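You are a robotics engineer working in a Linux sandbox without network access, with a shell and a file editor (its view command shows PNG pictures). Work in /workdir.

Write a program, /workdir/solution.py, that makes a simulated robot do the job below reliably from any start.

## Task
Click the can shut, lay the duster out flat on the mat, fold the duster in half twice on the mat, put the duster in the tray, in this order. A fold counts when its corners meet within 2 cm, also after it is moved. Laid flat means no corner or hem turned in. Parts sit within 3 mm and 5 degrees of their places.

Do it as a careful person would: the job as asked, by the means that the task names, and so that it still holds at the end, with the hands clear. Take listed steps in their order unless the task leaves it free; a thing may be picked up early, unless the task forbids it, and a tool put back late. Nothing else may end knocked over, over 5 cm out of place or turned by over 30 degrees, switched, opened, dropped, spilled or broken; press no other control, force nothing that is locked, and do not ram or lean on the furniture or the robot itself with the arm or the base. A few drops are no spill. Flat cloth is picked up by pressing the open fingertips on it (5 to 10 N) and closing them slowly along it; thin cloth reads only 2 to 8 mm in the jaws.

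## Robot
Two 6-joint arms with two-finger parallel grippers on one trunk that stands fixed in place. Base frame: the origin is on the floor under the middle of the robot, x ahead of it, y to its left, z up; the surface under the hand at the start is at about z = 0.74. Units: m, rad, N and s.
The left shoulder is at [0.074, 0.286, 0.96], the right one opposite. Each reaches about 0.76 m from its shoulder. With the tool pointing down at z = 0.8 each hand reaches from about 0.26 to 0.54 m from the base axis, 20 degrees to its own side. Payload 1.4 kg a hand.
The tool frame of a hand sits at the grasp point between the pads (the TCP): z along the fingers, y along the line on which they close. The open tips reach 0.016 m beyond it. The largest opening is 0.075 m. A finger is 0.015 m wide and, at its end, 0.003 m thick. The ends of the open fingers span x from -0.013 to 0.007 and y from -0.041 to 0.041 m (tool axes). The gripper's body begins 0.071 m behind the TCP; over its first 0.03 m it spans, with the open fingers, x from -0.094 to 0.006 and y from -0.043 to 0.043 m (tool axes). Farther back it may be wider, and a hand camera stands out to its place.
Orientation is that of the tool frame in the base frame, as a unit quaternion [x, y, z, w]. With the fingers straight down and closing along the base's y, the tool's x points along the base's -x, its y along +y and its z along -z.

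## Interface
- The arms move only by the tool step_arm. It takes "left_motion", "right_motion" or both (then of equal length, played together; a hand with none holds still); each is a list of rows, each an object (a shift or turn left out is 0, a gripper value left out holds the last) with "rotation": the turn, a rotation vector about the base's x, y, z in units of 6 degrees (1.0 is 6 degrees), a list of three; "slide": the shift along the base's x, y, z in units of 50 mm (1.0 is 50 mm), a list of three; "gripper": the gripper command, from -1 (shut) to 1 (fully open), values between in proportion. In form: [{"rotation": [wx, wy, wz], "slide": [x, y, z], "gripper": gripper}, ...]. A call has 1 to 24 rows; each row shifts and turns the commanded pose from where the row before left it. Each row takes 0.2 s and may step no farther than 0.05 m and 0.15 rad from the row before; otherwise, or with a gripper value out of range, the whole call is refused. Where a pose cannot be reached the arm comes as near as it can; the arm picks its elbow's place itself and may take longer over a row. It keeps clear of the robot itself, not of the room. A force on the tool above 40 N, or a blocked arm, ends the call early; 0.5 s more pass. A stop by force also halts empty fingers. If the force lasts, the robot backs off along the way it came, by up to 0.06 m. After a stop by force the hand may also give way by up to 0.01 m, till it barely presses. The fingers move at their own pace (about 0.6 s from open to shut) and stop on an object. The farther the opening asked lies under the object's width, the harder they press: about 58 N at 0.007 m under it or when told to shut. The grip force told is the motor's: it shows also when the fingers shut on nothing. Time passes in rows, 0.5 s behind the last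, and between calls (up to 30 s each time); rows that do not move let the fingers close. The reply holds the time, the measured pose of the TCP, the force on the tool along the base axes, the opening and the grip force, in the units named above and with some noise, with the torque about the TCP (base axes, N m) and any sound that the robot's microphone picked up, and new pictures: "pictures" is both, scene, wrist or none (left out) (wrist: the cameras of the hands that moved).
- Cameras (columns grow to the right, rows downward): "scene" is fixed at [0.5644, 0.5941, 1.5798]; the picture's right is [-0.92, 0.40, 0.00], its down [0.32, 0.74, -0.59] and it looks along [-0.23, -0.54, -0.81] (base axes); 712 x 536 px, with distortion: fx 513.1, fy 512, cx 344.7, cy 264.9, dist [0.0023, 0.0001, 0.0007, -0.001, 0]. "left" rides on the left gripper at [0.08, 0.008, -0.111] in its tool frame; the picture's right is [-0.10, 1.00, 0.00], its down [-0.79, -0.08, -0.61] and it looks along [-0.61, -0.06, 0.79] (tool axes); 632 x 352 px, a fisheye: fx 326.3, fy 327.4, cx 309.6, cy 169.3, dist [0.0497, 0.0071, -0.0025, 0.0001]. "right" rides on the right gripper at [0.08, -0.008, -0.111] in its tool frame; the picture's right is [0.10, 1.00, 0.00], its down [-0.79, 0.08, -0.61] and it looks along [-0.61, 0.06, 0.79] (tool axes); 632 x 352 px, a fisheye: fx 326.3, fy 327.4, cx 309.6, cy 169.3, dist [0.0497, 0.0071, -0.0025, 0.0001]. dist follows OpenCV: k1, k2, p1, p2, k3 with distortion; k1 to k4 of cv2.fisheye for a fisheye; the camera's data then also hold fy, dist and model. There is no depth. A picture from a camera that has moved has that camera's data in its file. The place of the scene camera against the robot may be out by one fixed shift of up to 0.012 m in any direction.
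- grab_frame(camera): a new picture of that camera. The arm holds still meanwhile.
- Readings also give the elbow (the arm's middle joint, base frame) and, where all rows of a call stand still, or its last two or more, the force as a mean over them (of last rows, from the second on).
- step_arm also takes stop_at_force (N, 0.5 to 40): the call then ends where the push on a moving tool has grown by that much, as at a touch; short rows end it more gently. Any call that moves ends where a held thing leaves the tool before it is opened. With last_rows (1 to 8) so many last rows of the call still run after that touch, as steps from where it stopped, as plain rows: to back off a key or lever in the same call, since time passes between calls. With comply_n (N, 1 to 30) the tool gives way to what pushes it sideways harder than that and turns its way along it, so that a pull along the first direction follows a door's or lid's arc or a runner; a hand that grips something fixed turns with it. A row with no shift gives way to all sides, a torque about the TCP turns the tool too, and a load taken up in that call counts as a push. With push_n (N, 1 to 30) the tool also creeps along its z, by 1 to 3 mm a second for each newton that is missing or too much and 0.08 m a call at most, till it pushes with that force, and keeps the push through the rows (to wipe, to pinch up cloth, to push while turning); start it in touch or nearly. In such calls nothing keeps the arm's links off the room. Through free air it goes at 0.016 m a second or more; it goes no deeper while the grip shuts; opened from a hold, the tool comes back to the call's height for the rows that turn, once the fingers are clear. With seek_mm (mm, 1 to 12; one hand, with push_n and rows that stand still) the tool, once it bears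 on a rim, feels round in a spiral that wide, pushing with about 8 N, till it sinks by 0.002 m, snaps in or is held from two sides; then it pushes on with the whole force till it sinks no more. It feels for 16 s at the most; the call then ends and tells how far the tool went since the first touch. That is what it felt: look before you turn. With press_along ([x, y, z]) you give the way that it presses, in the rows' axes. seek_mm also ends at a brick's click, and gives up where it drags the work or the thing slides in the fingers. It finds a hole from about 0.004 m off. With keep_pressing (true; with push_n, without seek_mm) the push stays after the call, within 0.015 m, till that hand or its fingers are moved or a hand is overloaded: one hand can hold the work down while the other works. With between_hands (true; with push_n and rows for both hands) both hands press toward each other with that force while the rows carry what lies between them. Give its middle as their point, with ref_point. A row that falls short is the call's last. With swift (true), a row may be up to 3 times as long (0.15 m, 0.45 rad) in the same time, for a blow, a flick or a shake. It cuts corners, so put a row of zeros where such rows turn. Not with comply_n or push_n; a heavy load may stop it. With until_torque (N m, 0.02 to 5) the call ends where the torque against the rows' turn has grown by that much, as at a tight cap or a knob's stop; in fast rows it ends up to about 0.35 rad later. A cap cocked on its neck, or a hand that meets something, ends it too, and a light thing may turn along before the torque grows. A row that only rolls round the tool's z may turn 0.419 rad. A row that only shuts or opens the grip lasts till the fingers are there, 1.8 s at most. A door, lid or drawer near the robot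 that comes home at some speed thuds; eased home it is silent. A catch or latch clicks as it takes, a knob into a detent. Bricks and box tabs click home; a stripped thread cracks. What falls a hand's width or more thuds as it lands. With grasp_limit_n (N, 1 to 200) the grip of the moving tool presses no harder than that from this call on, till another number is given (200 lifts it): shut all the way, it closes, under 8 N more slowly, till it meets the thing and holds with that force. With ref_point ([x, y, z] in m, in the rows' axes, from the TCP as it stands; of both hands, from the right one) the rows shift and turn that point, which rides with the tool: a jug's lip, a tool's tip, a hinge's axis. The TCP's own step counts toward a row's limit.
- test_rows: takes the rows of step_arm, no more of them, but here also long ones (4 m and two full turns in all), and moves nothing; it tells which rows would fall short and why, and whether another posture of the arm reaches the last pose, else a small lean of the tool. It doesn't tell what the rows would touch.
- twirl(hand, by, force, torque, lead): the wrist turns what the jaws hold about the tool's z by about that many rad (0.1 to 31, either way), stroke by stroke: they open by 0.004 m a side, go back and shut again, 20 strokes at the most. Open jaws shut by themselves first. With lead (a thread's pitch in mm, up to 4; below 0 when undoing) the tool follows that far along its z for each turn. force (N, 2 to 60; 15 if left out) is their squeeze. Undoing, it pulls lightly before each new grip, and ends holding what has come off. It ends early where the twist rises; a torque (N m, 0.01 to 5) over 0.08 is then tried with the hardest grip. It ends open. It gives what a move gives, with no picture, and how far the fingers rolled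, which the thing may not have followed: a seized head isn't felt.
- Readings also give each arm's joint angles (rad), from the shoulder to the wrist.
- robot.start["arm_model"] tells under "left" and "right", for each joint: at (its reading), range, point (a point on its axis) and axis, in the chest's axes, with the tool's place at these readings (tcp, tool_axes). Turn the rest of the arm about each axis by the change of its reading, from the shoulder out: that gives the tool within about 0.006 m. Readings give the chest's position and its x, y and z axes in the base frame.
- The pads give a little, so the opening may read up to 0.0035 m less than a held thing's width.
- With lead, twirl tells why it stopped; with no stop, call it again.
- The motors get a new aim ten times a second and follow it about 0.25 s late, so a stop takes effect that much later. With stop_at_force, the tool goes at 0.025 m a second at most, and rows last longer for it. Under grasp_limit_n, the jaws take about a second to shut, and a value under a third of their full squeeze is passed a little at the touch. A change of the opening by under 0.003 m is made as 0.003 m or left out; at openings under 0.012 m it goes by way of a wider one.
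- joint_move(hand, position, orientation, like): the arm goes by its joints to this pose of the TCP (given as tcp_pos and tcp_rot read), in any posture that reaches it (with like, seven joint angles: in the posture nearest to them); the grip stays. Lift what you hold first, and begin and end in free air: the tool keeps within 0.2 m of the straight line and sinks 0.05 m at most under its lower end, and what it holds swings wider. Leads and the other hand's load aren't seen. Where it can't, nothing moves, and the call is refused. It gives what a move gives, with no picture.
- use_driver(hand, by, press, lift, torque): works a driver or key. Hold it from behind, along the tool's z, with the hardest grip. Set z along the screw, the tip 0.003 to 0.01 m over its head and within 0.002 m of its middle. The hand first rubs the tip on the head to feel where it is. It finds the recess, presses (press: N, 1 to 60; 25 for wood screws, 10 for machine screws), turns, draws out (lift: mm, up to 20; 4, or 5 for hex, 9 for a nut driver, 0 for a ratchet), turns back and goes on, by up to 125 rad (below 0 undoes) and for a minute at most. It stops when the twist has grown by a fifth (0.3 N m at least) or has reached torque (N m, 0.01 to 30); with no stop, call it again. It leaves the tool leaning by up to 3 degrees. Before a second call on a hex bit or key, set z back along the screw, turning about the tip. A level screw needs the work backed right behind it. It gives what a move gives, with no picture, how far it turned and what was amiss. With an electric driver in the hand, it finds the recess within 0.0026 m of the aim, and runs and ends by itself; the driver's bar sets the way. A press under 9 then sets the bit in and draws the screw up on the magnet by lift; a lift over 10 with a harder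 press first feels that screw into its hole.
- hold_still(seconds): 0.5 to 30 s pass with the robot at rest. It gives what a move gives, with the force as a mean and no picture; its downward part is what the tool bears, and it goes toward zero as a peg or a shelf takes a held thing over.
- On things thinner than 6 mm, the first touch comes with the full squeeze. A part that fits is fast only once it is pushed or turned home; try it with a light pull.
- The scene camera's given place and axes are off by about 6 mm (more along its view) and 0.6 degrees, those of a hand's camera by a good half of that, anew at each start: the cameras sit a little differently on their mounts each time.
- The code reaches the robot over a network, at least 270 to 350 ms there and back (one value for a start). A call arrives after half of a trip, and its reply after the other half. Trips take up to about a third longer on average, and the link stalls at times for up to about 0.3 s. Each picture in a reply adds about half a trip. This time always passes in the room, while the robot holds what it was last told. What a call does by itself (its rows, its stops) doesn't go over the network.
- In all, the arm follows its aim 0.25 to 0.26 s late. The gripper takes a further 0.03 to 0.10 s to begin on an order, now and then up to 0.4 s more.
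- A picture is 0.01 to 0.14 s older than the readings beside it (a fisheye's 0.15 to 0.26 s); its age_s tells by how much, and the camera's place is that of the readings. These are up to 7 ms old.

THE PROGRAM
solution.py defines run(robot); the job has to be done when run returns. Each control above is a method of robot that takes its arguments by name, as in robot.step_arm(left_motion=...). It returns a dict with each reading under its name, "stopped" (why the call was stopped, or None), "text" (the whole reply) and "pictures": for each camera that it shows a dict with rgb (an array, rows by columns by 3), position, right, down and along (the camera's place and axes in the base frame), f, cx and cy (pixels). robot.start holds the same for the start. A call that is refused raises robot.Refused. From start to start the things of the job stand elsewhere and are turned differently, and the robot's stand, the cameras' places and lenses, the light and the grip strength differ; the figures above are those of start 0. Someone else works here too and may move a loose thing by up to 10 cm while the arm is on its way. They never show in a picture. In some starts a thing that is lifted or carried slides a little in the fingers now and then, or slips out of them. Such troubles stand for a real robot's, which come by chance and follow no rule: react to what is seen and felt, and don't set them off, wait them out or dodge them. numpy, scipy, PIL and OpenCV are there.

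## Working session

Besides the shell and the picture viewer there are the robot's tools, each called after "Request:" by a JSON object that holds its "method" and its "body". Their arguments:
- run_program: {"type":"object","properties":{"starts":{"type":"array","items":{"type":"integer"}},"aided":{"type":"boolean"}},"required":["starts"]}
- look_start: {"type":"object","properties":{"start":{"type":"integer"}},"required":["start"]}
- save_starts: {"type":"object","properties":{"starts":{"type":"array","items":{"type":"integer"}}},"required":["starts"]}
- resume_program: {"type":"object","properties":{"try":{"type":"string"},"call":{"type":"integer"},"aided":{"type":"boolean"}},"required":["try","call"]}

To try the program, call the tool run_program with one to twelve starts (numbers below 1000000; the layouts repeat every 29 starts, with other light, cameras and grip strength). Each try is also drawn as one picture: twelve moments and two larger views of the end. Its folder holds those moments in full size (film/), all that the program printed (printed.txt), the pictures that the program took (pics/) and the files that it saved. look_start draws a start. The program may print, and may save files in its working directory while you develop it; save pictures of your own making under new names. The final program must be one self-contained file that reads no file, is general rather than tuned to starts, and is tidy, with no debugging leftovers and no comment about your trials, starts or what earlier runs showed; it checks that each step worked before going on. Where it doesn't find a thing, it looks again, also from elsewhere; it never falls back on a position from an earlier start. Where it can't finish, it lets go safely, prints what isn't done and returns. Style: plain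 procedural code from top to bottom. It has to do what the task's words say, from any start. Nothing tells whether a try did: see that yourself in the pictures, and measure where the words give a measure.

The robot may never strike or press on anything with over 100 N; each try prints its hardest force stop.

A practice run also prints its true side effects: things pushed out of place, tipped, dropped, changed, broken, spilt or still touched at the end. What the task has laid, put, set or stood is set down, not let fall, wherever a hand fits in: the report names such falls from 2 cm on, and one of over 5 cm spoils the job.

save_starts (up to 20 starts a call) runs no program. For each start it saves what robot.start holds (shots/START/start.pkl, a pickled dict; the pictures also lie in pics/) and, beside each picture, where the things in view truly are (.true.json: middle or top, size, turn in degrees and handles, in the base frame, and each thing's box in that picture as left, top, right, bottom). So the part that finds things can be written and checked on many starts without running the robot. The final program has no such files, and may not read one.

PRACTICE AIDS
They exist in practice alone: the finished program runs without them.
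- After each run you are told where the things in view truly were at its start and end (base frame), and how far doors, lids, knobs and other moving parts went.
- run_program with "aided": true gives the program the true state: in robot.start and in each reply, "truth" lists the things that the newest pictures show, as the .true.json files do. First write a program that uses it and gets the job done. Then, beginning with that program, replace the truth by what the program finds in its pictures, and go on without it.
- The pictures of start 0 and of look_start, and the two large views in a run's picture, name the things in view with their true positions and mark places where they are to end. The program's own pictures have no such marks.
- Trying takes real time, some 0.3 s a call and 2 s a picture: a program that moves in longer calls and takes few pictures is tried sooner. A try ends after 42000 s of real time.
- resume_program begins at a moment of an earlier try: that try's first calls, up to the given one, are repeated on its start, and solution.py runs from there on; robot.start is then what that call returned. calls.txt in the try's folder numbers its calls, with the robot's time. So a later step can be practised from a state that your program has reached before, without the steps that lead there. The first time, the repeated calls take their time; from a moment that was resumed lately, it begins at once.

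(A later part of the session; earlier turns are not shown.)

```bash
cd /workdir/dev; cat cloth.py; cat see.py
```

```text
# ---------------------------------------------------------------- holding the duster

PRESS = {"push_n": 7, "press_along": [0, 0, -1]}
AWKWARD = 3.5
HANG = 0.345


def obstacles(hand):
    """Posts on the can, the tray and the other hand."""
    other = OTHER[hand]
    return np.vstack([ring(S["can"], 0.03, 0.045), tray_posts(*S["tray"]), hand_points(*pose(other), opening(other))])


def facing(hand, xy, yaw, lean=0, width=0.04):
    """The cheapest way to stand on a point with the fingers facing about along yaw: its cost and the hand's turn."""
    p, posts, best = above(xy, 0.0), obstacles(hand), (np.inf, None)
    for off in (0, 15, -15, 30, -30, 45, -45):
        if abs(off) / 30 < best[0]:
            R = posed(hand, p, yaw + off, lean)[1]
            cost = (abs(off) / 30 + 4 * (1 + R[2, 2]) + 30 * max(0, 0.2 - margin(hand, p, R))
                    + 300 * max(0, 0.015 - clearance(hand_points(p, R, width), posts)))
            best = min(best, (cost, R), key=lambda choice: choice[0])
    return best


def tilted(R, way, degrees):
    """The hand's turn with its side toward this way raised."""
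    return rot(np.radians(degrees) * np.r_[way[1], -way[0], 0]) @ R


def pinch(hand, xy, R, width=0.04, level=0.008):
    """Press the open fingertips down, close them slowly and lift a little."""
    if not lower(hand, above(xy, level), R, widths={hand: width}):
        return False
    press([hand], width, 5, **PRESS)
    z, roll = height(hand), np.degrees(pose(hand)[1][2, 1]); off = (pose(hand)[0][:2] - xy) @ R[:2, :2] * 1000 #dbg
    shut([hand], 6, **PRESS)
    S["pinched"] = pose(hand)[0][:2]
    move({hand: (above(aim(hand)[0], 0.02), R)}, 0.012, rest=1)
    print(" pinch %s %s w %.0f roll %.1f/%.1f lean %.0f off %.0f %.0f z %.1f up %.0f o %.1f" % (hand, sys._getframe(1).f_code.co_name, width * 1000, np.degrees(R[2, 1]), roll, np.degrees(np.arcsin(-R[2, 0])), *off, z * 1000, height(hand) * 1000, opening(hand) * 1000)) #dbg
    return holding([hand]) and opening(hand) > 0.0012


def take_corner(hand, corner, bite):
    """Pinch a corner this far in from its tip, after a close look at it; a miss is followed by another kind of bite."""
    for deeper, width, tilt in ((0, 0.058, 0), (0.003, 0.045, 0), (0.004, 0.06, 2), (0.006, 0.06, -2)):
        cost, R = facing(hand, corner["point"], corner["inward"], width=width)
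        if cost > AWKWARD:
            continue
        parts = duster_borders(hover(hand, corner["point"], R, 0.07, width), corner["point"], 0.1)
        corner = outermost(parts, corner["inward"] + 180, corner["point"], 0.04)
        if corner is None:
            return False
        if pinch(hand, corner["point"] + (bite + deeper) * direction(corner["inward"]), tilted(R, R[:, 1], tilt), width):
            return True
    return False


def take_tip(hand, tip, inward):
    """Creep up on a tip that stands out of the heap till the fingers catch its very end."""
    outward = -direction(inward)
    for distance in (0.14, 0.06):
        cost, R = facing(hand, tip + 0.01 * outward, inward, 20)
        if cost > AWKWARD:
            return False
        border, sure = duster_border(hover(hand, tip, R, distance), tip, 0.12, 0.012)
        near = border[sure & (np.linalg.norm(border - tip, axis=1) < 0.3 * distance)]
        if not len(near):
            return False
        tip = near[np.argmax(near @ outward)]
    ahead = unit(-R[:2, 0])
    if not lower(hand, above(tip - 0.014 * ahead, 0.004), R):
        return False
    for k in range(7):
        if shut([hand]) and opening(hand) > 0.0014:
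            print(" crept", k, opening(hand)) #dbg
            return True
        grip([hand], [0.04])
        settle({hand: (above(tip + (0.005 * k - 0.009) * ahead, 0.004), R)}, 0, 1)
    return False


def take_end(hand, corner):
    """Take a corner by its very tip, or else by a pinch."""
    return take_tip(hand, corner["point"], corner["inward"]) or take_corner(hand, corner, 0.004)


def take_patch(hand, xy, level):
    """Pinch up whatever lies on top at a point."""
    cost, R = facing(hand, xy, heading(xy - shoulder(hand)[:2]))
    travel({hand: (above(xy, 0.08), R)}, 0.1, {hand: 0.04})
    return cost < AWKWARD and pinch(hand, xy, R, level=level)


def side_by_side(middle, face, span, level, toe=35):
    """Poses for both hands, level and turned toward each other as far as their wrists allow."""
    poses = {}
    for hand, side in SIDE.items():
        p = above(middle + side * span / 2 * direction(face + 90), level)
        outward = heading(p - shoulder(hand))
        poses[hand] = reaching(hand, p, tool(np.clip(face - side * toe, outward - 100, outward + 100)))
    return poses


def sweep(start, face, span, stops, toe=35, **options):
    """Carry both hands side by side through stops: each a way ahead of the start and a height. True if both still hold."""
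    paths, last = {hand: [] for hand in HANDS}, {hand: aim(hand) for hand in HANDS}
    for ahead, level in stops:
        goals = side_by_side(start + ahead * direction(face), face, span, level, toe)
        rows = max(len(line(hand, last[hand], goals[hand], 0.025)) for hand in HANDS)
        for hand in HANDS:
            paths[hand] += line(hand, last[hand], goals[hand], rows=rows)
        last = goals
    play({hand: path + [None] * 2 for hand, path in paths.items()}, **options)
    return holding(HANDS)


def carry(hand, start, way, yaw, stops, **options):
    """Take one hand through stops: each a way from the start and a height."""
    path, last = [], aim(hand)
    for ahead, level in stops:
        goal = reaching(hand, *posed(hand, above(start + ahead * way, level), yaw))
        path, last = path + line(hand, last, goal, 0.018), goal
    return play({hand: path + [None] * 2}, **options)


def release(hands, width=0.016):
    grip(hands, [width] * 3)
    move({hand: reaching(hand, aim(hand)[0] - 0.06 * aim(hand)[1][:, 2], aim(hand)[1]) for hand in hands}, 0.015)


def stand(goals, width):
    """Bring the hands just over these poses, ready to press down."""
    travel({hand: (p + 0.035 * UP, R) for hand, (p, R) in goals.items()}, 0.08, {hand: width for hand in goals})
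    return settle({hand: (p + 0.025 * UP, R) for hand, (p, R) in goals.items()}, 0.004, loose=0.012)


def iron(hand, hem, outward):
    """Smooth the duster toward a place on its hem: one finger pins it down and the other strokes outward as the hand opens."""
    way, gaps = direction(outward), np.linspace(0, 0.072, 9)[1:]
    pin = above(hem - 0.066 * way, 0.003)
    yaw = heading(pin - shoulder(hand))
    if stand({hand: (pin, tilted(posed(hand, pin, yaw + wrap(outward + 90 - yaw, 180), most=40)[1], way, 3.5))}, 0) and press([hand], 0, 9, **PRESS):
        p, R = aim(hand)
        play({hand: [(p + np.r_[gap / 2 * way, 0.025 * gap], R) for gap in gaps] + [None]}, {hand: gaps}, **PRESS)
    move({hand: (above(pose(hand)[0], 0.06), aim(hand)[1])}, 0.02)


def spread(corners):
    """Undo the pinch at corners: stand astride the ridge that it left and open the fingers."""
    spots = {hand: c["point"] + 0.03 * direction(c["inward"]) for hand, c in corners.items()}
    turns = {hand: facing(hand, spots[hand], wrap(c["inward"], 180), width=0.05) for hand, c in corners.items()}
    goals = {hand: (above(spots[hand], 0.003), R) for hand, (cost, R) in turns.items() if cost < AWKWARD}
    if goals:
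        if stand(goals, 0.02):
            press(goals, 0.02, 9, **PRESS)
            grip(goals, [0.03, 0.04] + [0.05] * 4, **PRESS)
        shift(goals, 0.08 * UP, 0.02)


def set_down():
    """Lower what the hands still hold of the duster, let go of it and draw the hands back."""
    hands = [hand for hand in HANDS if holding([hand])]
    if hands:
        move({hand: reaching(hand, above(aim(hand)[0], 0.015), aim(hand)[1]) for hand in hands}, 0.025, rest=1)
        release(hands)
    park()


# ---------------------------------------------------------------- laying the duster flat

def near_edge():
    return max(S["mat"][0] - S["mat"][3] + 0.02, 0.245)


def between_hands():
    return (aim("left")[0] + aim("right")[0])[:2] / 2


def find_duster(level=0.003):
    """With the hands out of the way, the duster's outline from the scene picture, or else from a hand's camera."""
    set_down()
    centre, view = S["mat"][:2], look()
    can, score = find_disc(view, LID, S["can"], 0.15, 0.045)
    S["can"] = can if score > 0.35 else S["can"]
    border, sure = duster_border(view, centre + [0.02, 0], 0.48, level)
    for hand, spot in (("right", (0.05, -0.22)), ("left", (0, 0)), ("right", (0, -0.4)), ("left", (0, 0.3))):
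        if area_of(border) > 0.06 and sure.mean() > 0.5:
            break
        seen = duster_border(overlook(hand, centre + spot), centre + spot, 0.3, level)
        border, sure = max((border, sure), seen, key=lambda found: area_of(found[0]))
        park([hand])
    return border, sure


def take_two(four):
    """Take the two near corners of a duster that lies mostly open."""
    face = heading(four[3]["tip"] - four[0]["tip"]) - 90
    return abs(wrap(face)) < 40 and all(take_corner(hand, dict(corner, inward=face - 45 * SIDE[hand]), 0.004)
                                        for hand, corner in (("right", four[0]), ("left", four[3])))


def take_top(border, outward):
    """Take only the top layer of a folded duster, inside the corner that points this way; gives the hand, or None."""
    tip = border[np.argmax(border @ direction(outward))]
    for inside in (0.045, 0.07, 0.1):
        spot = tip - inside * direction(outward)
        hand = "right" if length(spot - shoulder("right")[:2]) < 0.52 else "left"
        if take_patch(hand, spot, 0.02):
            return hand
        park([hand])
    return None


def take_one(border, sure, attempt):
    """Take a corner that lies clear, else a tip of the heap or its middle; gives the hand, or None."""
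    middle = border.mean(0)
    corners = [(facing(hand, c["tip"], c["inward"])[0] + SIDE[hand] - 10 * min(c["hems"]), hand, c)
               for c in corners_of(border, sure) if c["clean"] and area_of(border) > 0.55 for hand in HANDS]
    for _, hand, corner in sorted(corners, key=lambda choice: choice[0])[:2]:
        if take_corner(hand, corner, 0.008):
            return hand
        park()
    hand = min(HANDS, key=lambda hand: length(middle - shoulder(hand)[:2]) + (0.12, 0.12, -0.02)[attempt % 3] * SIDE[hand])
    seen = duster_border(overlook(hand, middle, 0.2), middle, 0.19, 0.015)[0] if area_of(border) < 0.33 else border
    if area_of(seen) < 0.06:
        return None
    middle = (seen.min(0) + seen.max(0)) / 2
    for turn in np.roll([-135, 180, -90, 135], -attempt)[:3]:
        tip = seen[np.argmax(seen @ direction(turn * -SIDE[hand]))]
        if take_end(hand, {"point": tip, "inward": heading(middle - tip)}):
            return hand
    return hand if take_patch(hand, middle, 0.03) else None


def trail(hand, start, way, yaw, stops):
    """Let the duster hang from one hand, then draw it onto the mat so that its lowest point, a corner, trails behind."""
    if height(hand) < 0.2:
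        move({hand: reaching(hand, above(aim(hand)[0], 0.13), aim(hand)[1])}, 0.03)
        move({hand: posed(hand, above(aim(hand)[0], 0.2), heading(aim(hand)[0] - shoulder(hand)), 10, 60)}, 0.03)
    move({hand: posed(hand, above((start + aim(hand)[0][:2]) / 2, 0.42), yaw, 30, 70)}, 0.03)
    move({hand: posed(hand, above(start, 0.43), yaw, 30, 70)}, 0.03, rest=4)
    report(" hang") #dbg
    for along, level in stops:
        move({hand: posed(hand, above(start + along * direction(way), level), yaw, 20, 70)}, 0.025)
    return holding([hand])


def regrip(hand):
    """Lay the duster down away from the robot and take the corner that trails; gives the hand, or None."""
    start = np.array([0.3, min(S["mat"][1] - 0.05, 0.11)])
    trail(hand, start, 0, heading(start + [0.15, 0] - shoulder(hand)[:2]), [(0.0, 0.39), (0.08, 0.31), (0.25, 0.13), (0.3, 0.04)])
    tail = outermost([find_duster()], 180)
    print(" regrip", tail and (tail["tip"], round(tail["angle"]), tail["hems"])) #dbg
    for hand in ("right", "left"):
        if tail and take_end(hand, tail):
            return hand
        park([hand])
    return None


def take_hem(least):
    """Trail the duster from the right hand and, if it is long enough, take a hem near the trailing corner with the left."""
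    start = np.array([S["mat"][0] / 2 + 0.19, min(S["mat"][1] + 0.13, 0.265)])
    if not trail("right", start, -100, 70, [(0.0, 0.39), (0.1, 0.32), (0.31, 0.13)]):
        return False
    spot, held = start - [0, 0.01], pose("right")[0][:2]
    parts = duster_borders(hover("left", spot, posed("left", above(spot, 0.1), -80)[1], 0.17), spot, 0.19)
    tail = outermost(parts, 80)
    print(" tail", tail and (tail["tip"], round(tail["angle"]), tail["hems"], round(length(tail["point"] - held), 3))) #dbg
    if tail is None or length(tail["point"] - held) < least:
        return False
    side = 0 if tail["hems"][1] < 0.05 < tail["hems"][0] else 1
    border = np.vstack([border for border, _ in parts])
    spot = border[np.argmin(np.linalg.norm(border - tail["point"] - 0.06 * tail["ways"][side], axis=1))]
    inward = direction(heading(spot - tail["point"]) + (90, -90)[side])
    cost, R = facing("left", spot, heading(held - spot))
    if cost > AWKWARD:
        return False
    travel({"left": (above(spot + 0.012 * inward, 0.04), R)}, 0.06, {"left": 0.04})
    return any(pinch("left", spot + bite * inward, tilted(R, R[:, 1] * (R[:2, 1] @ inward), tilt))
               for bite, tilt in ((0.008, 3), (0.024, 0), (0.012, 5)))


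def take_neighbour():
    """Hang the duster between a corner and the far hem, lay the corner that hangs lowest on the mat and take it instead of the hem."""
    start = np.array([near_edge(), S["mat"][1]])
    sweep(start, 0, 0.26, [(0.06, 0.2)], 60)
    sweep(start, 0, 0.3, [(0.0, 0.27)], 60)
    if not sweep(start, 0, 0.3, [(0.0, 0.24), (0.1, 0.17), (0.27, 0.05)], 50):
        return False
    move({"left": reaching("left", aim("left")[0] - 0.03 * UP, aim("left")[1])}, 0.015, rest=1)
    grip(["left"], [0.02, 0.04, 0.04])
    spot, held = start + [0.07, 0], pose("right")[0][:2]
    corner = outermost(duster_borders(hover("left", spot, posed("left", above(spot, 0.1), -30)[1], 0.16), spot, 0.19), 170)
    print(" next", corner and (corner["tip"], round(corner["angle"]), corner["hems"], round(length(corner["tip"] - held), 3))); report(" wedge") #dbg
    return corner is not None and length(corner["point"] - held) > 0.17 and take_corner("left", corner, 0.008)


def open_out(hand):
    """From any hold on the duster, work on till the hands hold two neighbouring corners."""
    for least in (0.27, 0.27, 0.26, 0.2):
        if hand == "right" and take_hem(least) and take_neighbour():
            return True
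        park([OTHER[hand]])
        hand = holding([hand]) and regrip(hand)
        if not hand:
            break
    return False


def leave_corners(right, left):
< truncated lines 315-335 >
...bot, so that its other face is up."""
    start = np.array([0.27, S["mat"][1]])
    if sweep(between_hands(), 0, span, [(0.06, 0.15), (0.08, HANG)]):
        sweep(start, 0, span, [(0.0, HANG)])
        sweep(start, 0, span, [(0.0, 0.26), (0.08, 0.18)])
        sweep(start, 0, span + 0.018, [(0.23, 0.08), (0.3, 0.035), (0.34, 0.012)], 60)
    leave_corners(1, 2)


def best_side(four, sides, stuck):
    """The side to hang the duster from, counted from the near one: it has true corners, and the duster is short across it."""
    faults = [abs(sides[k] - HEM + 0.007) + 0.5 * (sides[k - 1] + sides[k - 3])
              + sum(0.0003 * min(abs(c["angle"] - 90), 40) for c in (four[k - 1], four[k])) for k in range(4)]
    print(" faults", (np.array(faults) - 0.29) * 1000) #dbg
    return int(np.argmin(np.add(faults, [0.2 if stuck else -0.02, 0.008, 1, 0])))


def steer(four, by, diagonal):
    """Press on the corners of a diagonal and steer the duster to the mat's middle, turning it by this angle and pulling it taut."""
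    right, left = four[diagonal]["point"], four[diagonal + 2]["point"]
    middle, goal = (right + left) / 2, np.array([max(S["mat"][0] - 0.03, 0.394), S["mat"][1]])
    radius, paths = length(left - right) / 2 - 0.045, {hand: [] for hand in HANDS}
    for t in np.linspace(0, 1, 5 + 4 * int(abs(by) / 25)):
        for hand, side in SIDE.items():
            spot = middle + t * (goal - middle) + side * radius * direction(heading(left - right) + t * by)
            paths[hand].append(reaching(hand, above(spot, 0.0), tool((t - 0.5) * by - 15 * side)))
    going = stand({hand: paths[hand][0] for hand in HANDS}, 0) and press(HANDS, 0, 10, **PRESS)
    for k in range(1, len(paths["left"]), 4):
        going = going and play({hand: [(np.r_[p[:2], aim(hand)[0][2]], R) for p, R in paths[hand][k:k + 4]] for hand in HANDS}, **PRESS)
    ends = {hand: goal + side * (radius + 0.012) * direction(heading(left - right) + by) for hand, side in SIDE.items()}
    for _ in range(2):
        lag = {hand: np.clip(ends[hand] - pose(hand)[0][:2], -0.02, 0.02) for hand in HANDS}
        going = going and move({hand: (aim(hand)[0] + np.r_[lag[hand], 0], aim(hand)[1]) for hand in HANDS}, 0.006, rest=1, **PRESS)
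    move({hand: (np.r_[pose(hand)[0][:2], aim(hand)[0][2]], aim(hand)[1]) for hand in HANDS}, 0.02)
    shift(HANDS, 0.08 * UP, 0.02)


def turned_in(border):
    """The corners that an open duster lacks, by number: where its outline ends there, and which way the tip should point."""
    (middle, _, turn), ears = cv2.minAreaRect(border.astype(np.float32)), {}
    for k, corner in enumerate(four_corners(border)[0]):
        outward = wrap(turn, 90) - 135 + 90 * k
        reach = ((border - middle) @ direction(outward)).max()
        if corner["blunt"] > 0.008 or corner["angle"] > 110 or reach < 0.184:
            ears[k] = middle + reach * direction(outward), outward
    return ears


def diagonals(four):
    return [four[k + 2]["point"] - four[k]["point"] for k in (0, 1)]


def lies_flat(border, least):
    """Whether an outline is that of the whole duster, with no corner or hem turned in."""
    four, sides = four_corners(border)
    if four: print("flat? %.3f" % area_of(border), sides, np.array([*map(length, diagonals(four))]), [(round(c["angle"]), round(c["blunt"] * 1000)) for c in four], "%.3f" % beyond_mat(border)); report(" truly t=%.0f" % S["reply"]["time"]) #dbg
    return (area_of(border) > least and sides.min() > 0.26 and min(map(length, diagonals(four))) > 0.385
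            and (area_of(border) > least + 0.025 or not turned_in(border)))


def well_placed(border, over):
    """Whether an outline lies square on the mat, give or take this much, where both hands can take its near corners."""
    right, _, _, left = (corner["point"] for corner in four_corners(border)[0])
    return beyond_mat(border) < over and min(right[0], left[0]) > 0.232 and abs(heading(left - right) - 90) < 25


def smooth(turned):
    """If the duster lies open, pull it taut along its diagonals and stroke out corners that are turned in. Gives its outline."""
    (border, sure), diagonal, strokes = find_duster(), None, [0] * 4
    for turn in range(4):
        if area_of(border) < (0.8, 0.82, 0.87, 0.9)[turn] or (lies_flat(border, 0.945 - 0.005 * turn) and well_placed(border, 0.004)):
            break
        four, _ = four_corners(border)
        stroking = turn % 2 != turned or area_of(border) > 0.94
        ears = {k: ear for k, ear in turned_in(border).items() if stroking and strokes[k] < 2}
        print(" side", "".join("e%d" % k for k in ears) or "s") #dbg
        for k, (end, outward) in ears.items():
            iron(HANDS[k < 2], end + (0.012, 0.026)[strokes[k]] * direction(outward), outward)
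            park([HANDS[k < 2]])
            strokes[k] += 1
        if not ears:
            diagonal = int(np.argmin([*map(length, diagonals(four))])) if diagonal is None else 1 - diagonal
            steer(four, 90 - heading(sum(diagonals(four))), diagonal)
        border, sure = find_duster()
    return border, sure


def lay_flat():
    """Work the duster open till it lies flat on the mat within both hands' reach; gives its corners, or None."""
    passes, before, near_misses, tucked_under, doubled = 0, 0.0, 0, False, S.pop("doubled", None)
    for attempt in range(12):
        if S["reply"]["time"] > LIMIT: return None #dbg
        (border, sure), tucked_under = smooth(tucked_under), False
        if not len(border):
            continue
        (four, sides), area = four_corners(border), area_of(border)
        if lies_flat(border, max(0.895, 0.925 - 0.01 * near_misses)) and well_placed(border, 0.012):
            return four
        near_misses += area > 0.895
        if area > min(0.56 + 0.07 * passes, 0.8) and sides.max() > 0.25:
            side = best_side(four, sides, area < before + 0.3 * (0.95 - before))
            by = wrap(90 - heading(four[side - 1]["tip"] - four[side]["tip"]))
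            tucked_under = area > 0.82 and bool({1, 2} & {(k - side) % 4 for k in turned_in(border)})
            print(" side", "NRFL"[side] + "O" * tucked_under, round(by)) #dbg
            if abs(by) > 30 or min(four[0]["point"][0], four[3]["point"][0]) < 0.232:
                steer(four, np.clip(by, -100, 100), int(by < -20))
                four, sides = four_corners(find_duster()[0])
                report(" turned") #dbg
            passes, before, doubled = passes + 1, 0.0 if side or tucked_under else area, None
            if 0.18 < sides[0] < 0.33 and take_two(four):
                (turn_over if tucked_under else lay_out)(np.clip(sides[0], 0.245, 0.265))
        else:
            in_tray = length(border.mean(0) - S["tray"][0]) < 0.08
            hand = take_top(border, doubled or -135) if doubled or in_tray else take_one(border, sure, attempt)
            passes, before, doubled = 0, 0.0, None
            if hand and open_out(hand):
                lay_out(0.258)
                doubled = 135
    return None


# ---------------------------------------------------------------- seeing the duster

HEM = 0.297
STEP = 0.002


def covered(view):
    """The pixels that the robot itself fills."""
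    log = view["log"]
    grey = tidy((np.ptp(log, axis=2) < 0.22) & (log.max(2) < 4.3), 5).astype(np.uint8)
    if view["name"] == "scene":
        return grey

    def hull(pixels):
        return cv2.fillConvexPoly(np.zeros_like(grey), cv2.convexHull(pixels.reshape(-1, 2).astype(np.int32)), 1)

    other = project(view, hand_points(*pose(OTHER[view["name"]]), OPEN))
    own = project(view, hand_points(*to_true(view["name"], view["pivot"], view["tool"]), view["opening"]))[:30].reshape(5, 2, 3, 2)
    mask = grey & cv2.dilate(hull(other), np.ones((31, 31), np.uint8)) | hull(own[:, 0]) | hull(own[:, 1]) | hull(own[4])
    return cv2.dilate(mask, np.ones((9, 9), np.uint8))


def duster_borders(view, centre, half, level=0.003):
    """The outlines of the duster's visible parts, largest first: points anticlockwise in even steps, and which are not hidden."""
    cell = 0.0015 if half > 0.2 else 0.001
    grid, log, seen = overhead(view, centre, half, level, cell)
    hidden = ~seen | (overhead(dict(view, log=covered(view)), centre, half, level, cell)[1] > 0)
    hidden[[0, -1]] = hidden[:, [0, -1]] = True
    hidden = cv2.dilate(hidden.astype(np.uint8), np.ones((5, 5), np.uint8)) > 0
    borders = []
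    for part in blobs(tidy(colour(log, "yellow") & seen), 0.0005 / cell ** 2):
        columns, rows = max(cv2.findContours(part.astype(np.uint8), cv2.RETR_EXTERNAL, cv2.CHAIN_APPROX_NONE)[0], key=len)[:, 0].T
        points = sum(np.roll(grid[rows, columns], k, axis=0) for k in (-1, 0, 1)) / 3
        walked = np.r_[0, np.cumsum(np.linalg.norm(np.diff(points, axis=0), axis=1))]
        picks = np.searchsorted(walked, np.arange(0, walked[-1], STEP))
        if cv2.contourArea(points.astype(np.float32), True) < 0:
            picks = picks[::-1]
        borders.append((points[picks], ~hidden[rows, columns][picks]))
    return borders


def duster_border(view, centre, half, level=0.003):
    return (duster_borders(view, centre, half, level) or [(np.zeros((0, 2)), np.zeros(0, bool))])[0]


def hem_from(border, sure, start, way):
    """The straight stretch of outline that leaves a point: a point on it, its direction and its length."""
    found = border[start], unit(border[(start + 10 * way) % len(border)] - border[start]), 0.0
    for reach in (0.025, 0.04, 0.06, 0.08, 0.12, 0.16, 0.2, 0.25):
        picks = (start + way * np.arange(4, int(reach / STEP))) % len(border)
        middle = border[picks].mean(0)
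        along, across = np.linalg.svd(border[picks] - middle, full_matrices=False)[2]
        if not sure[picks].all() or np.abs((border[picks] - middle) @ across).max() > 0.002 + 0.025 * reach:
            break
        found = (middle, along * np.sign(along @ found[1]), reach) if reach < 0.1 else found[:2] + (reach,)
    return found


def corners_of(border, sure):
    """The outline's tips. Ways and hems are the directions and straight lengths to the right and left, seen from outside."""
    ahead, behind = np.roll(border, -10, axis=0) - border, np.roll(border, 10, axis=0) - border
    angles = np.degrees(np.arctan2(behind[:, 1], behind[:, 0]) - np.arctan2(ahead[:, 1], ahead[:, 0])) % 360
    sharpest = np.min([np.roll(angles, k) for k in range(-7, 8)], axis=0) if len(border) else angles
    corners = []
    for i in np.nonzero((angles == sharpest) & (angles < 140) & sure)[0]:
        (a, right, hem_a), (b, left, hem_b) = hem_from(border, sure, i, 1), hem_from(border, sure, i, -1)
        angle, tip = (heading(left) - heading(right)) % 360, border[i]
        if 60 < angle < 120 and min(hem_a, hem_b) > 0:
            tip = a + right * np.linalg.solve(np.c_[right, -left], b - a)[0]
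        blunt = np.linalg.norm(border - tip, axis=1).min()
        corners.append({"tip": tip, "point": border[i], "angle": angle, "inward": heading(right) + angle / 2, "ways": (right, left),
                        "hems": (hem_a, hem_b), "blunt": blunt, "clean": abs(angle - 90) < 15 and min(hem_a, hem_b) > 0.03 and blunt < 0.008})
    return corners


def corners_in(view, centre, half, level=0.003):
    return [corner for part in duster_borders(view, centre, half, level) for corner in corners_of(*part)]


def area_of(border):
    """An outline's area as a share of the whole duster's."""
    return cv2.contourArea(border.astype(np.float32)) / HEM ** 2 if len(border) else 0.0


def corner_at(border, sure, point, inward):
    """The corner at a point of an outline; where the outline is round, a blunt one stands in."""
    near = [c for c in corners_of(border, sure) if length(c["point"] - point) < 0.012 and abs(wrap(c["inward"] - inward)) < 50]
    blunt = {"tip": point, "point": point, "angle": 180, "inward": inward, "ways": (direction(inward - 45), direction(inward + 45)),
             "hems": (0, 0), "blunt": 0.02, "clean": False}
    return min(near, key=lambda c: length(c["point"] - point), default=blunt)


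def outermost(parts, outward, centre=(0, 0), reach=np.inf):
    """The visible corner that stands out farthest in a direction, within reach of a point, or None."""
    found = []
    for border, sure in parts:
        points = border[sure & (np.linalg.norm(border - centre, axis=1) < reach)]
        if len(points):
            found.append(corner_at(border, sure, points[np.argmax(points @ direction(outward))], outward + 180))
    return max(found, key=lambda c: c["point"] @ direction(outward), default=None)


def four_corners(border, face=0.0):
    """The outline's corners toward near right, far right, far left and near left, and the sides that end at them."""
    if not len(border):
        return None, np.zeros(4)
    four = [outermost([(border, np.ones(len(border), bool))], face + outward) for outward in (-135, -45, 45, 135)]
    return four, np.array([length(four[k]["tip"] - four[k - 1]["tip"]) for k in range(4)])


def beyond_mat(border):
    """How far an outline reaches over the mat's edge."""
    x, y, turn, a, b = S["mat"]
    return float((np.abs((border - [x, y]) @ rot([0, 0, turn])[:2, :2]) - [a, b]).max())


def layer_gap(view, near, inward, level):
    """At a folded corner: the tip that all layers' hems frame, and how far apart the layers' own tips lie. Edges show as fine shadows."""
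    grid, log, seen = overhead(view, near + 0.03 * direction(inward), 0.075, level, 0.0005)
    hems, lost = np.array([direction(inward - 45), direction(inward + 45)]), 0.04
    cloth = blobs(tidy(colour(log, "yellow") & seen), 8000)
    if not cloth:
        return near, lost
    shade = cv2.GaussianBlur(log[..., :2].mean(2), (0, 0), 1.3)
    slope = np.dstack([cv2.Sobel(shade, -1, 0, 1), cv2.Sobel(shade, -1, 1, 0)])
    slope /= np.median(np.linalg.norm(slope[cloth[0]], axis=1)) + 1e-6
    steep = np.linalg.norm(slope, axis=2)
    plain = cloth[0] & ~np.any(blobs((steep > 2.4) & (np.abs(slope @ direction(inward)) > 0.3 * steep), 70), axis=0)
    top = blobs(cv2.distanceTransform(plain.astype(np.uint8), cv2.DIST_L2, 5) > 10, 1000)

    def tip_of(mask, reach):
        inside = grid[mask] @ hems.T
        return inside[inside.sum(1) < inside.sum(1).min() + reach].min(0) @ hems

    tip = tip_of(cloth[0], 0.03)
    depth = (grid - tip) @ hems.T
    inner = (cv2.erode(cloth[0].astype(np.uint8), np.ones((21, 21), np.uint8)) > 0) & (depth.min(2) > 0.026) & (depth.sum(2) < 0.1)
    flap = (np.abs(slope[inner] @ direction(inward)) > 3.5).sum()
    DBG[:] = grid, log, top and top[0], ~plain, flap, [] #dbg
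    if not top or flap > 200:
        return tip, lost
    tips = [tip_of(top[0], 0.008) - 0.011 * direction(inward)]
    for k, short in enumerate(hems @ (tips[0] - tip)):
        if short > 0.007:
            tips.append(tip_of(cloth[0] & (depth[..., k] < short - 0.004), 0.004))
    DBG[5] = tips #dbg
    return tip, max(length(a - b) for a in tips for b in tips + [tip])
```

```bash
cd /workdir/dev; sed -n 1,330p core.py
```

```text
import cv2
import numpy as np
from scipy.optimize import least_squares
from scipy.spatial.transform import Rotation

HANDS = ("left", "right")
SIDE = {"left": 1.0, "right": -1.0}
OTHER = {"left": "right", "right": "left"}
UP = np.array([0.0, 0.0, 1.0])
TABLE = 0.74
OPEN = 0.075
DOWN_TOOL = np.diag([-1.0, 1.0, -1.0])
TIP = np.array([0.003, 0.0, 0.016])
ERROR_TERMS = 24

S = {}


# ---------------------------------------------------------------- geometry

def unit(v):
    v = np.asarray(v, float)
    return v / (np.linalg.norm(v) + 1e-12)


def length(v):
    return float(np.linalg.norm(v))


def rot(v):
    return cv2.Rodrigues(np.asarray(v, float))[0]


def rotvec(R):
    return Rotation.from_matrix(R).as_rotvec()


def heading(v):
    return float(np.degrees(np.arctan2(v[1], v[0])))


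def direction(degrees):
    return np.array([np.cos(np.radians(degrees)), np.sin(np.radians(degrees))])


def wrap(degrees, period=360.0):
    return (degrees + period / 2) % period - period / 2


def above(xy, level):
    return np.array([xy[0], xy[1], TABLE + level])


# ---------------------------------------------------------------- arm model

def tool(yaw, pitch=0.0):
    """Fingers down, turned by yaw and leaning forward by pitch (degrees)."""
    return rot([0, 0, np.radians(yaw)]) @ rot([0, -np.radians(pitch), 0]) @ DOWN_TOOL


def shoulder(hand):
    return np.array([0.06, 0.3 * SIDE[hand], 0.96])


def arm_chain(hand, p, R):
    """Joint points and axes for a TCP pose, and how far it is from the arm's limits."""
    upper, fore = 0.264, 0.2523
    wrist = p - 0.044 * R[:, 0] - 0.1663 * R[:, 2]
    w = wrist - shoulder(hand)
    Z = rot([0, 0, np.arctan2(w[1], w[0])])
    M = Z.T @ R @ DOWN_TOOL
    pitch, side, roll = np.arctan2(M[0, 2], M[2, 2]), -np.arcsin(np.clip(M[1, 2], -1, 1)), np.arctan2(M[1, 0], M[1, 1])
    x, z = np.hypot(w[0], w[1]) - 0.02 + 0.074 * np.sin(pitch), w[2] + 0.074 * np.cos(pitch)
    span = np.hypot(x, z)
    bend = np.arccos(np.clip((span ** 2 - upper ** 2 - fore ** 2) / (2 * upper * fore), -1, 1))
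    lift = np.arctan2(x, z) - np.arctan2(fore * np.sin(bend), upper + fore * np.cos(bend))
    elbow = bend + 0.2402
    room = min((upper + fore - span) * 8, 3.054 - elbow, 1.536 - abs(pitch + np.pi - lift - elbow),
               1.536 - abs(side), 2.059 - abs(roll), lift + 1.2)
    P = Z @ rot([0, pitch, 0])
    top = shoulder(hand) + 0.02 * Z[:, 0]
    points = [shoulder(hand), top, top + upper * Z @ [np.sin(lift), 0, np.cos(lift)], wrist + 0.074 * P[:, 2], wrist, wrist]
    return np.array(points), np.array([UP, Z[:, 1], Z[:, 1], Z[:, 1], P[:, 0], R[:, 2]]), room


def error_basis(hand, p, R):
    """Turn and shift of the tool for each kind of error: joint zeros, mounts, sag and link lengths."""
    points, axes, _ = arm_chain(hand, p, R)
    joint = np.c_[axes, np.cross(axes, p - points)]
    load = np.sum(axes * np.cross(p - 0.04 * R[:, 0] - 0.13 * R[:, 2] - points, -UP), axis=1)
    eye, none = np.eye(3), np.zeros((3, 3))
    links = np.diff(points[1:5], axis=0)
    return np.vstack([0.03 * joint,
                      0.012 * np.c_[eye, np.cross(eye, p - points[0])][:2], 0.007 * np.c_[none, eye],
                      0.008 * np.c_[R.T, none], 0.005 * np.c_[none, R.T],
                      0.1 * (joint * load[:, None])[1:5],
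                      0.003 * np.c_[none, links / np.linalg.norm(links, axis=1, keepdims=True)]]).T


def read_pose(hand, reply=None):
    reply = reply or S["reply"]
    return np.array(reply[hand + "_tcp_pos"], float), Rotation.from_quat(reply[hand + "_tcp_rot"]).as_matrix()


def to_true(hand, p, R):
    """Where the fingertips truly are when the arm reads this pose."""
    e = error_basis(hand, p, R) @ S["error"][hand]
    R = rot(e[:3]) @ R
    return p + e[3:] + R @ (TIP + S["tip"][hand]), R


def to_read(hand, tip, R):
    p, Q = tip - R @ TIP, R
    for _ in range(3):
        e = error_basis(hand, p, Q) @ S["error"][hand]
        p, Q = tip - e[3:] - R @ (TIP + S["tip"][hand]), rot(-e[:3]) @ R
    return p, Q


def pose(hand):
    return to_true(hand, *read_pose(hand))


def aim(hand):
    return to_true(hand, *S["aim"][hand])


def hand_points(tip, R, width):
    """Points on the fingers, the gripper's body and, last, the camera."""
    fingers = [(x, side * (width / 2 + 0.003 + 0.27 * s), -s) for s in (0, 0.015, 0.03, 0.05, 0.07) for side in (-1, 1)
               for x in (0.004, -0.006 - 0.45 * s, -0.016 - 0.9 * s)]
    body = [(x, y, -s) for x in (0.005, -0.045, -0.097) for y in (-0.05, 0, 0.05) for s in (0.087, 0.13, 0.18)]
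    return tip + np.array(fingers + body + [(0.04, 0, -0.135), (0.08, 0, -0.121)]) @ R.T


def clearance(points, posts):
    """The least distance from points to upright posts given by their tops."""
    d = points[:, None] - posts[None]
    d[..., 2] = np.maximum(d[..., 2], 0)
    return float(np.sqrt((d ** 2).sum(2).min())) if len(posts) else 1.0


def margin(hand, tip, R):
    """How easily a pose is reached: below 0 not at all, from 0.2 on freely. The robot's own beam and post count."""
    p, Q = to_read(hand, np.asarray(tip, float), R)
    points = hand_points(p + Q @ TIP, Q, OPEN)
    beam = np.maximum(points[:, 0] - 0.172, points[:, 2] - 0.86).min()
    post = length((points[-1] - shoulder(hand))[:2]) - 0.095
    return min(arm_chain(hand, p, Q)[2], 16 * beam, 16 * post)


def easiest(hand, tip, turns):
    """The first of these turns that the arm reaches with ease, or else the best."""
    tip, best = np.asarray(tip, float), None
    for R in turns:
        room = min(margin(hand, tip, R), 0.2)
        if best is None or room > best[0]:
            best = room, R
        if room >= 0.2:
            break
    return tip, best[1]


def posed(hand, tip, yaw, lean=0.0, most=35.0):
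    """A pose at this point with both fingertips level, leaning as nearly as it can by lean."""
    return easiest(hand, tip, (tool(yaw, pitch) for pitch in sorted(np.arange(-20, most + 0.1, 2.5), key=lambda pitch: abs(pitch - lean))))


def reaching(hand, tip, R):
    """A pose at this point, turned like R but leaning away from the shoulder as far as the arm needs."""
    outward = heading(tip - shoulder(hand))
    return easiest(hand, tip, (tool(outward, tilt) @ tool(outward).T @ R for tilt in np.arange(0, 70, 2.5)))


# ---------------------------------------------------------------- motion

def line(hand, start, goal, step=0.03, rows=None):
    """Poses along a straight way; the wrist rolls the way round that it can."""
    (p0, R0), (p1, R1) = start, goal
    y0, y1 = (heading(p - shoulder(hand)) + wrap(heading(R[:, 1]) - 90 - heading(p - shoulder(hand))) for p, R in (start, goal))
    L0, L1 = tool(y0).T @ R0, tool(y1).T @ R1
    lean = rotvec(L1 @ L0.T)
    rows = rows or max(1, int(np.ceil(max(length(p1 - p0) / step, np.hypot(length(lean), np.radians(y1 - y0)) / 0.13))))
    return [(p0 + (p1 - p0) * t, tool(y0 + (y1 - y0) * t) @ rot(lean * t) @ L0) for t in np.arange(1, rows + 1) / rows]


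def next_row(hand, goal):
    """The row that leads to a pose (None: the last one). Friction holds each joint back, so each is sent a little farther."""
    (p0, R0), (sent, turned) = S["aim"][hand], S["sent"][hand]
    p, R = S["aim"][hand] = (p0, R0) if goal is None else to_read(hand, *goal)
    points, axes, _ = arm_chain(hand, p, R)
    J = np.c_[axes, np.cross(axes, p - points)].T
    turning = np.linalg.lstsq(J, np.r_[rotvec(R @ R0.T), p - p0], rcond=1e-3)[0]
    slack = np.array([0.004, 0.047 * length((points[4] - points[0])[:2]), 0.012, 0.01, 0.01, 0.01])
    S["lead"][hand] = np.clip(S["lead"][hand] + 6 * (turning - np.clip(turning, -0.001, 0.001)), -slack, slack)
    lead = J @ S["lead"][hand]
    slide, turn = p + lead[3:] - sent, rotvec(rot(lead[:3]) @ R @ turned.T)
    share = 1 / max(1, length(slide) / 0.0495, length(turn) / 0.148)
    S["sent"][hand] = sent + share * slide, rot(share * turn) @ turned
    return {"slide": (share * slide / 0.05).tolist(), "rotation": (share * turn / np.radians(6)).tolist()}


def restart(hand):
    """Go on from the pose that the arm reads."""
    S["aim"][hand], S["sent"][hand], S["lead"][hand], S["pressed"][hand] = read_pose(hand), read_pose(hand), np.zeros(6), np.inf


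def rebase(hand, change):
    """Take it that the arm's aim has moved unseen, as it does in pressing."""
    for key in ("aim", "sent"):
        S[key][hand] = S[key][hand][0] + change, S[key][hand][1]


def play(paths, widths=None, **options):
    """Send true fingertip poses, one a row (None holds still), with the openings wanted in each row."""
    widths, count = widths or {}, max(len(path) for path in paths.values())
    for first in range(0, count, 24):
        motions, last = {}, min(count, first + 24)
        for hand, path in paths.items():
            rows = motions[hand + "_motion"] = [next_row(hand, path[k] if k < len(path) else None) for k in range(first, last)]
            for row, width in zip(rows, np.atleast_1d(widths.get(hand, []))[first:]):
                row["gripper"] = float(np.clip(2 * width / OPEN - 1, -1, 1))
        S["reply"] = S["robot"].step_arm(**motions, **{k: v for k, v in options.items() if k != "pictures" or last == count})
        S["heard"] += str(S["reply"].get("heard") or "")
        cut_short = S["reply"]["stopped"] or "hand out of reach" in S["reply"]["text"]
        for hand in paths:
            z, aimed = read_pose(hand)[0][2], S["aim"][hand][0][2]
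            if cut_short:
                restart(hand)
            elif "push_n" in options:
                rebase(hand, (z - options["push_n"] / 500 - aimed) * UP)
                S["pressed"][hand] = z
            elif z > S["pressed"][hand] + 0.006:
                rebase(hand, (z - aimed) * UP)
                S["pressed"][hand] = np.inf
        if cut_short:
            return False
    return True


def move(goals, step=0.04, widths=None, rest=0, **options):
    """Straight lines to the goals, all hands arriving together."""
    starts = {hand: aim(hand) for hand in goals}
    rows = max(len(line(hand, starts[hand], goals[hand], step)) for hand in goals)
    return play({hand: line(hand, starts[hand], goals[hand], rows=rows) + [None] * rest for hand in goals}, widths, **options)


def shift(hands, offset, step=0.03, **options):
    return move({hand: (aim(hand)[0] + offset, aim(hand)[1]) for hand in hands}, step, **options)


def grip(hands, widths, **options):
    return play({hand: [None] * len(widths) for hand in hands}, {hand: widths for hand in hands}, **options)


def press(hands, width, rows, **options):
    """Press the fingertips down. The first row takes up the joints' slack, or the tips would slide outward."""
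    return play({hand: [(aim(hand)[0] - 0.005 * UP, aim(hand)[1])] + [None] * rows for hand in hands}, {hand: width for hand in hands}, **options)


def opening(hand):
    return S["reply"][hand + "_opening"]


def height(hand):
    return pose(hand)[0][2] - TABLE


def blocked(hand):
    """Whether something holds the hand up."""
    return aim(hand)[0][2] - pose(hand)[0][2] < -0.022 or S["reply"][hand + "_wrist_force"][2] > 16


def settle(goals, tolerance=0.002, tries=3, loose=0.008):
    """Correct the hands till they read at these poses."""
    def worst():
        return max(length(p - pose(hand)[0]) + 0.06 * length(rotvec(R @ pose(hand)[1].T)) for hand, (p, R) in goals.items())

    for _ in range(tries):
        if not tolerance < worst() < 0.045 or any(map(blocked, goals)):
            break
        if not move({hand: (aim(hand)[0] + p - pose(hand)[0], R @ pose(hand)[1].T @ aim(hand)[1]) for hand, (p, R) in goals.items()}, 0.012, rest=1):
            return False
    with open("settle.txt", "a") as out: out.write("%s %d %.1f %.1f\n" % (sys._getframe(1).f_code.co_name, _, worst() * 1000, tolerance * 1000)) #dbg
    return worst() < loose


def lower(hand, p, R, **options):
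    """Come down the last few centimetres onto a point, straight from above."""
    return (margin(hand, p, R) > 0.05 and move({hand: (p + 0.02 * UP, R)}, 0.015, rest=1, **options)
            and settle({hand: (p + 0.018 * UP, R)}, 0.006, 2, loose=0.015) and not blocked(hand)
            and shift([hand], p + 0.002 * UP - pose(hand)[0], 0.006, rest=1) and settle({hand: (p, R)}))


def travel(goals, level=0.12, widths=None, **options):
    """Go to the goals over the top of everything on the table."""
    paths = {}
    for hand, (p, R) in goals.items():
        here = aim(hand)
        rise, over = (reaching(hand, above(q, level), Q) if q[2] < TABLE + level - 0.01 else (q, Q) for q, Q in (here, (p, R)))
        across = [q if margin(hand, *q) > 0.08 else reaching(hand, *q) for q in line(hand, rise, over, 0.045)]
        paths[hand] = line(hand, here, rise, 0.035) + across + line(hand, across[-1], (p, R), 0.025) + [None] * 2
    arrived = play(paths, widths, **options)
    for hand in goals:
        off = read_pose(hand)[0] - S["aim"][hand][0]
        if length(off) > 0.012:
            rebase(hand, off)
    return arrived


def shut(hands, rows=3, **options):
    """Close the fingers; true if each hand then holds something."""
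    grip(hands, list(np.linspace(max(map(opening, hands)), 0, rows + 1)[1:]), **options)
    for _ in range(3):
        if S["reply"]["stopped"]:
            grip(hands, [0], **options)
    return holding(hands)


def holding(hands):
    return all(0.0003 < opening(hand) < 0.018 for hand in hands)


# ---------------------------------------------------------------- cameras

def lens(cam):
    return np.array([cam["f"], cam.get("fy", cam["f"])]), np.array([cam["cx"], cam["cy"]]), np.array(cam.get("dist", [0.0] * 5), float)


def rays(cam, pixels):
```

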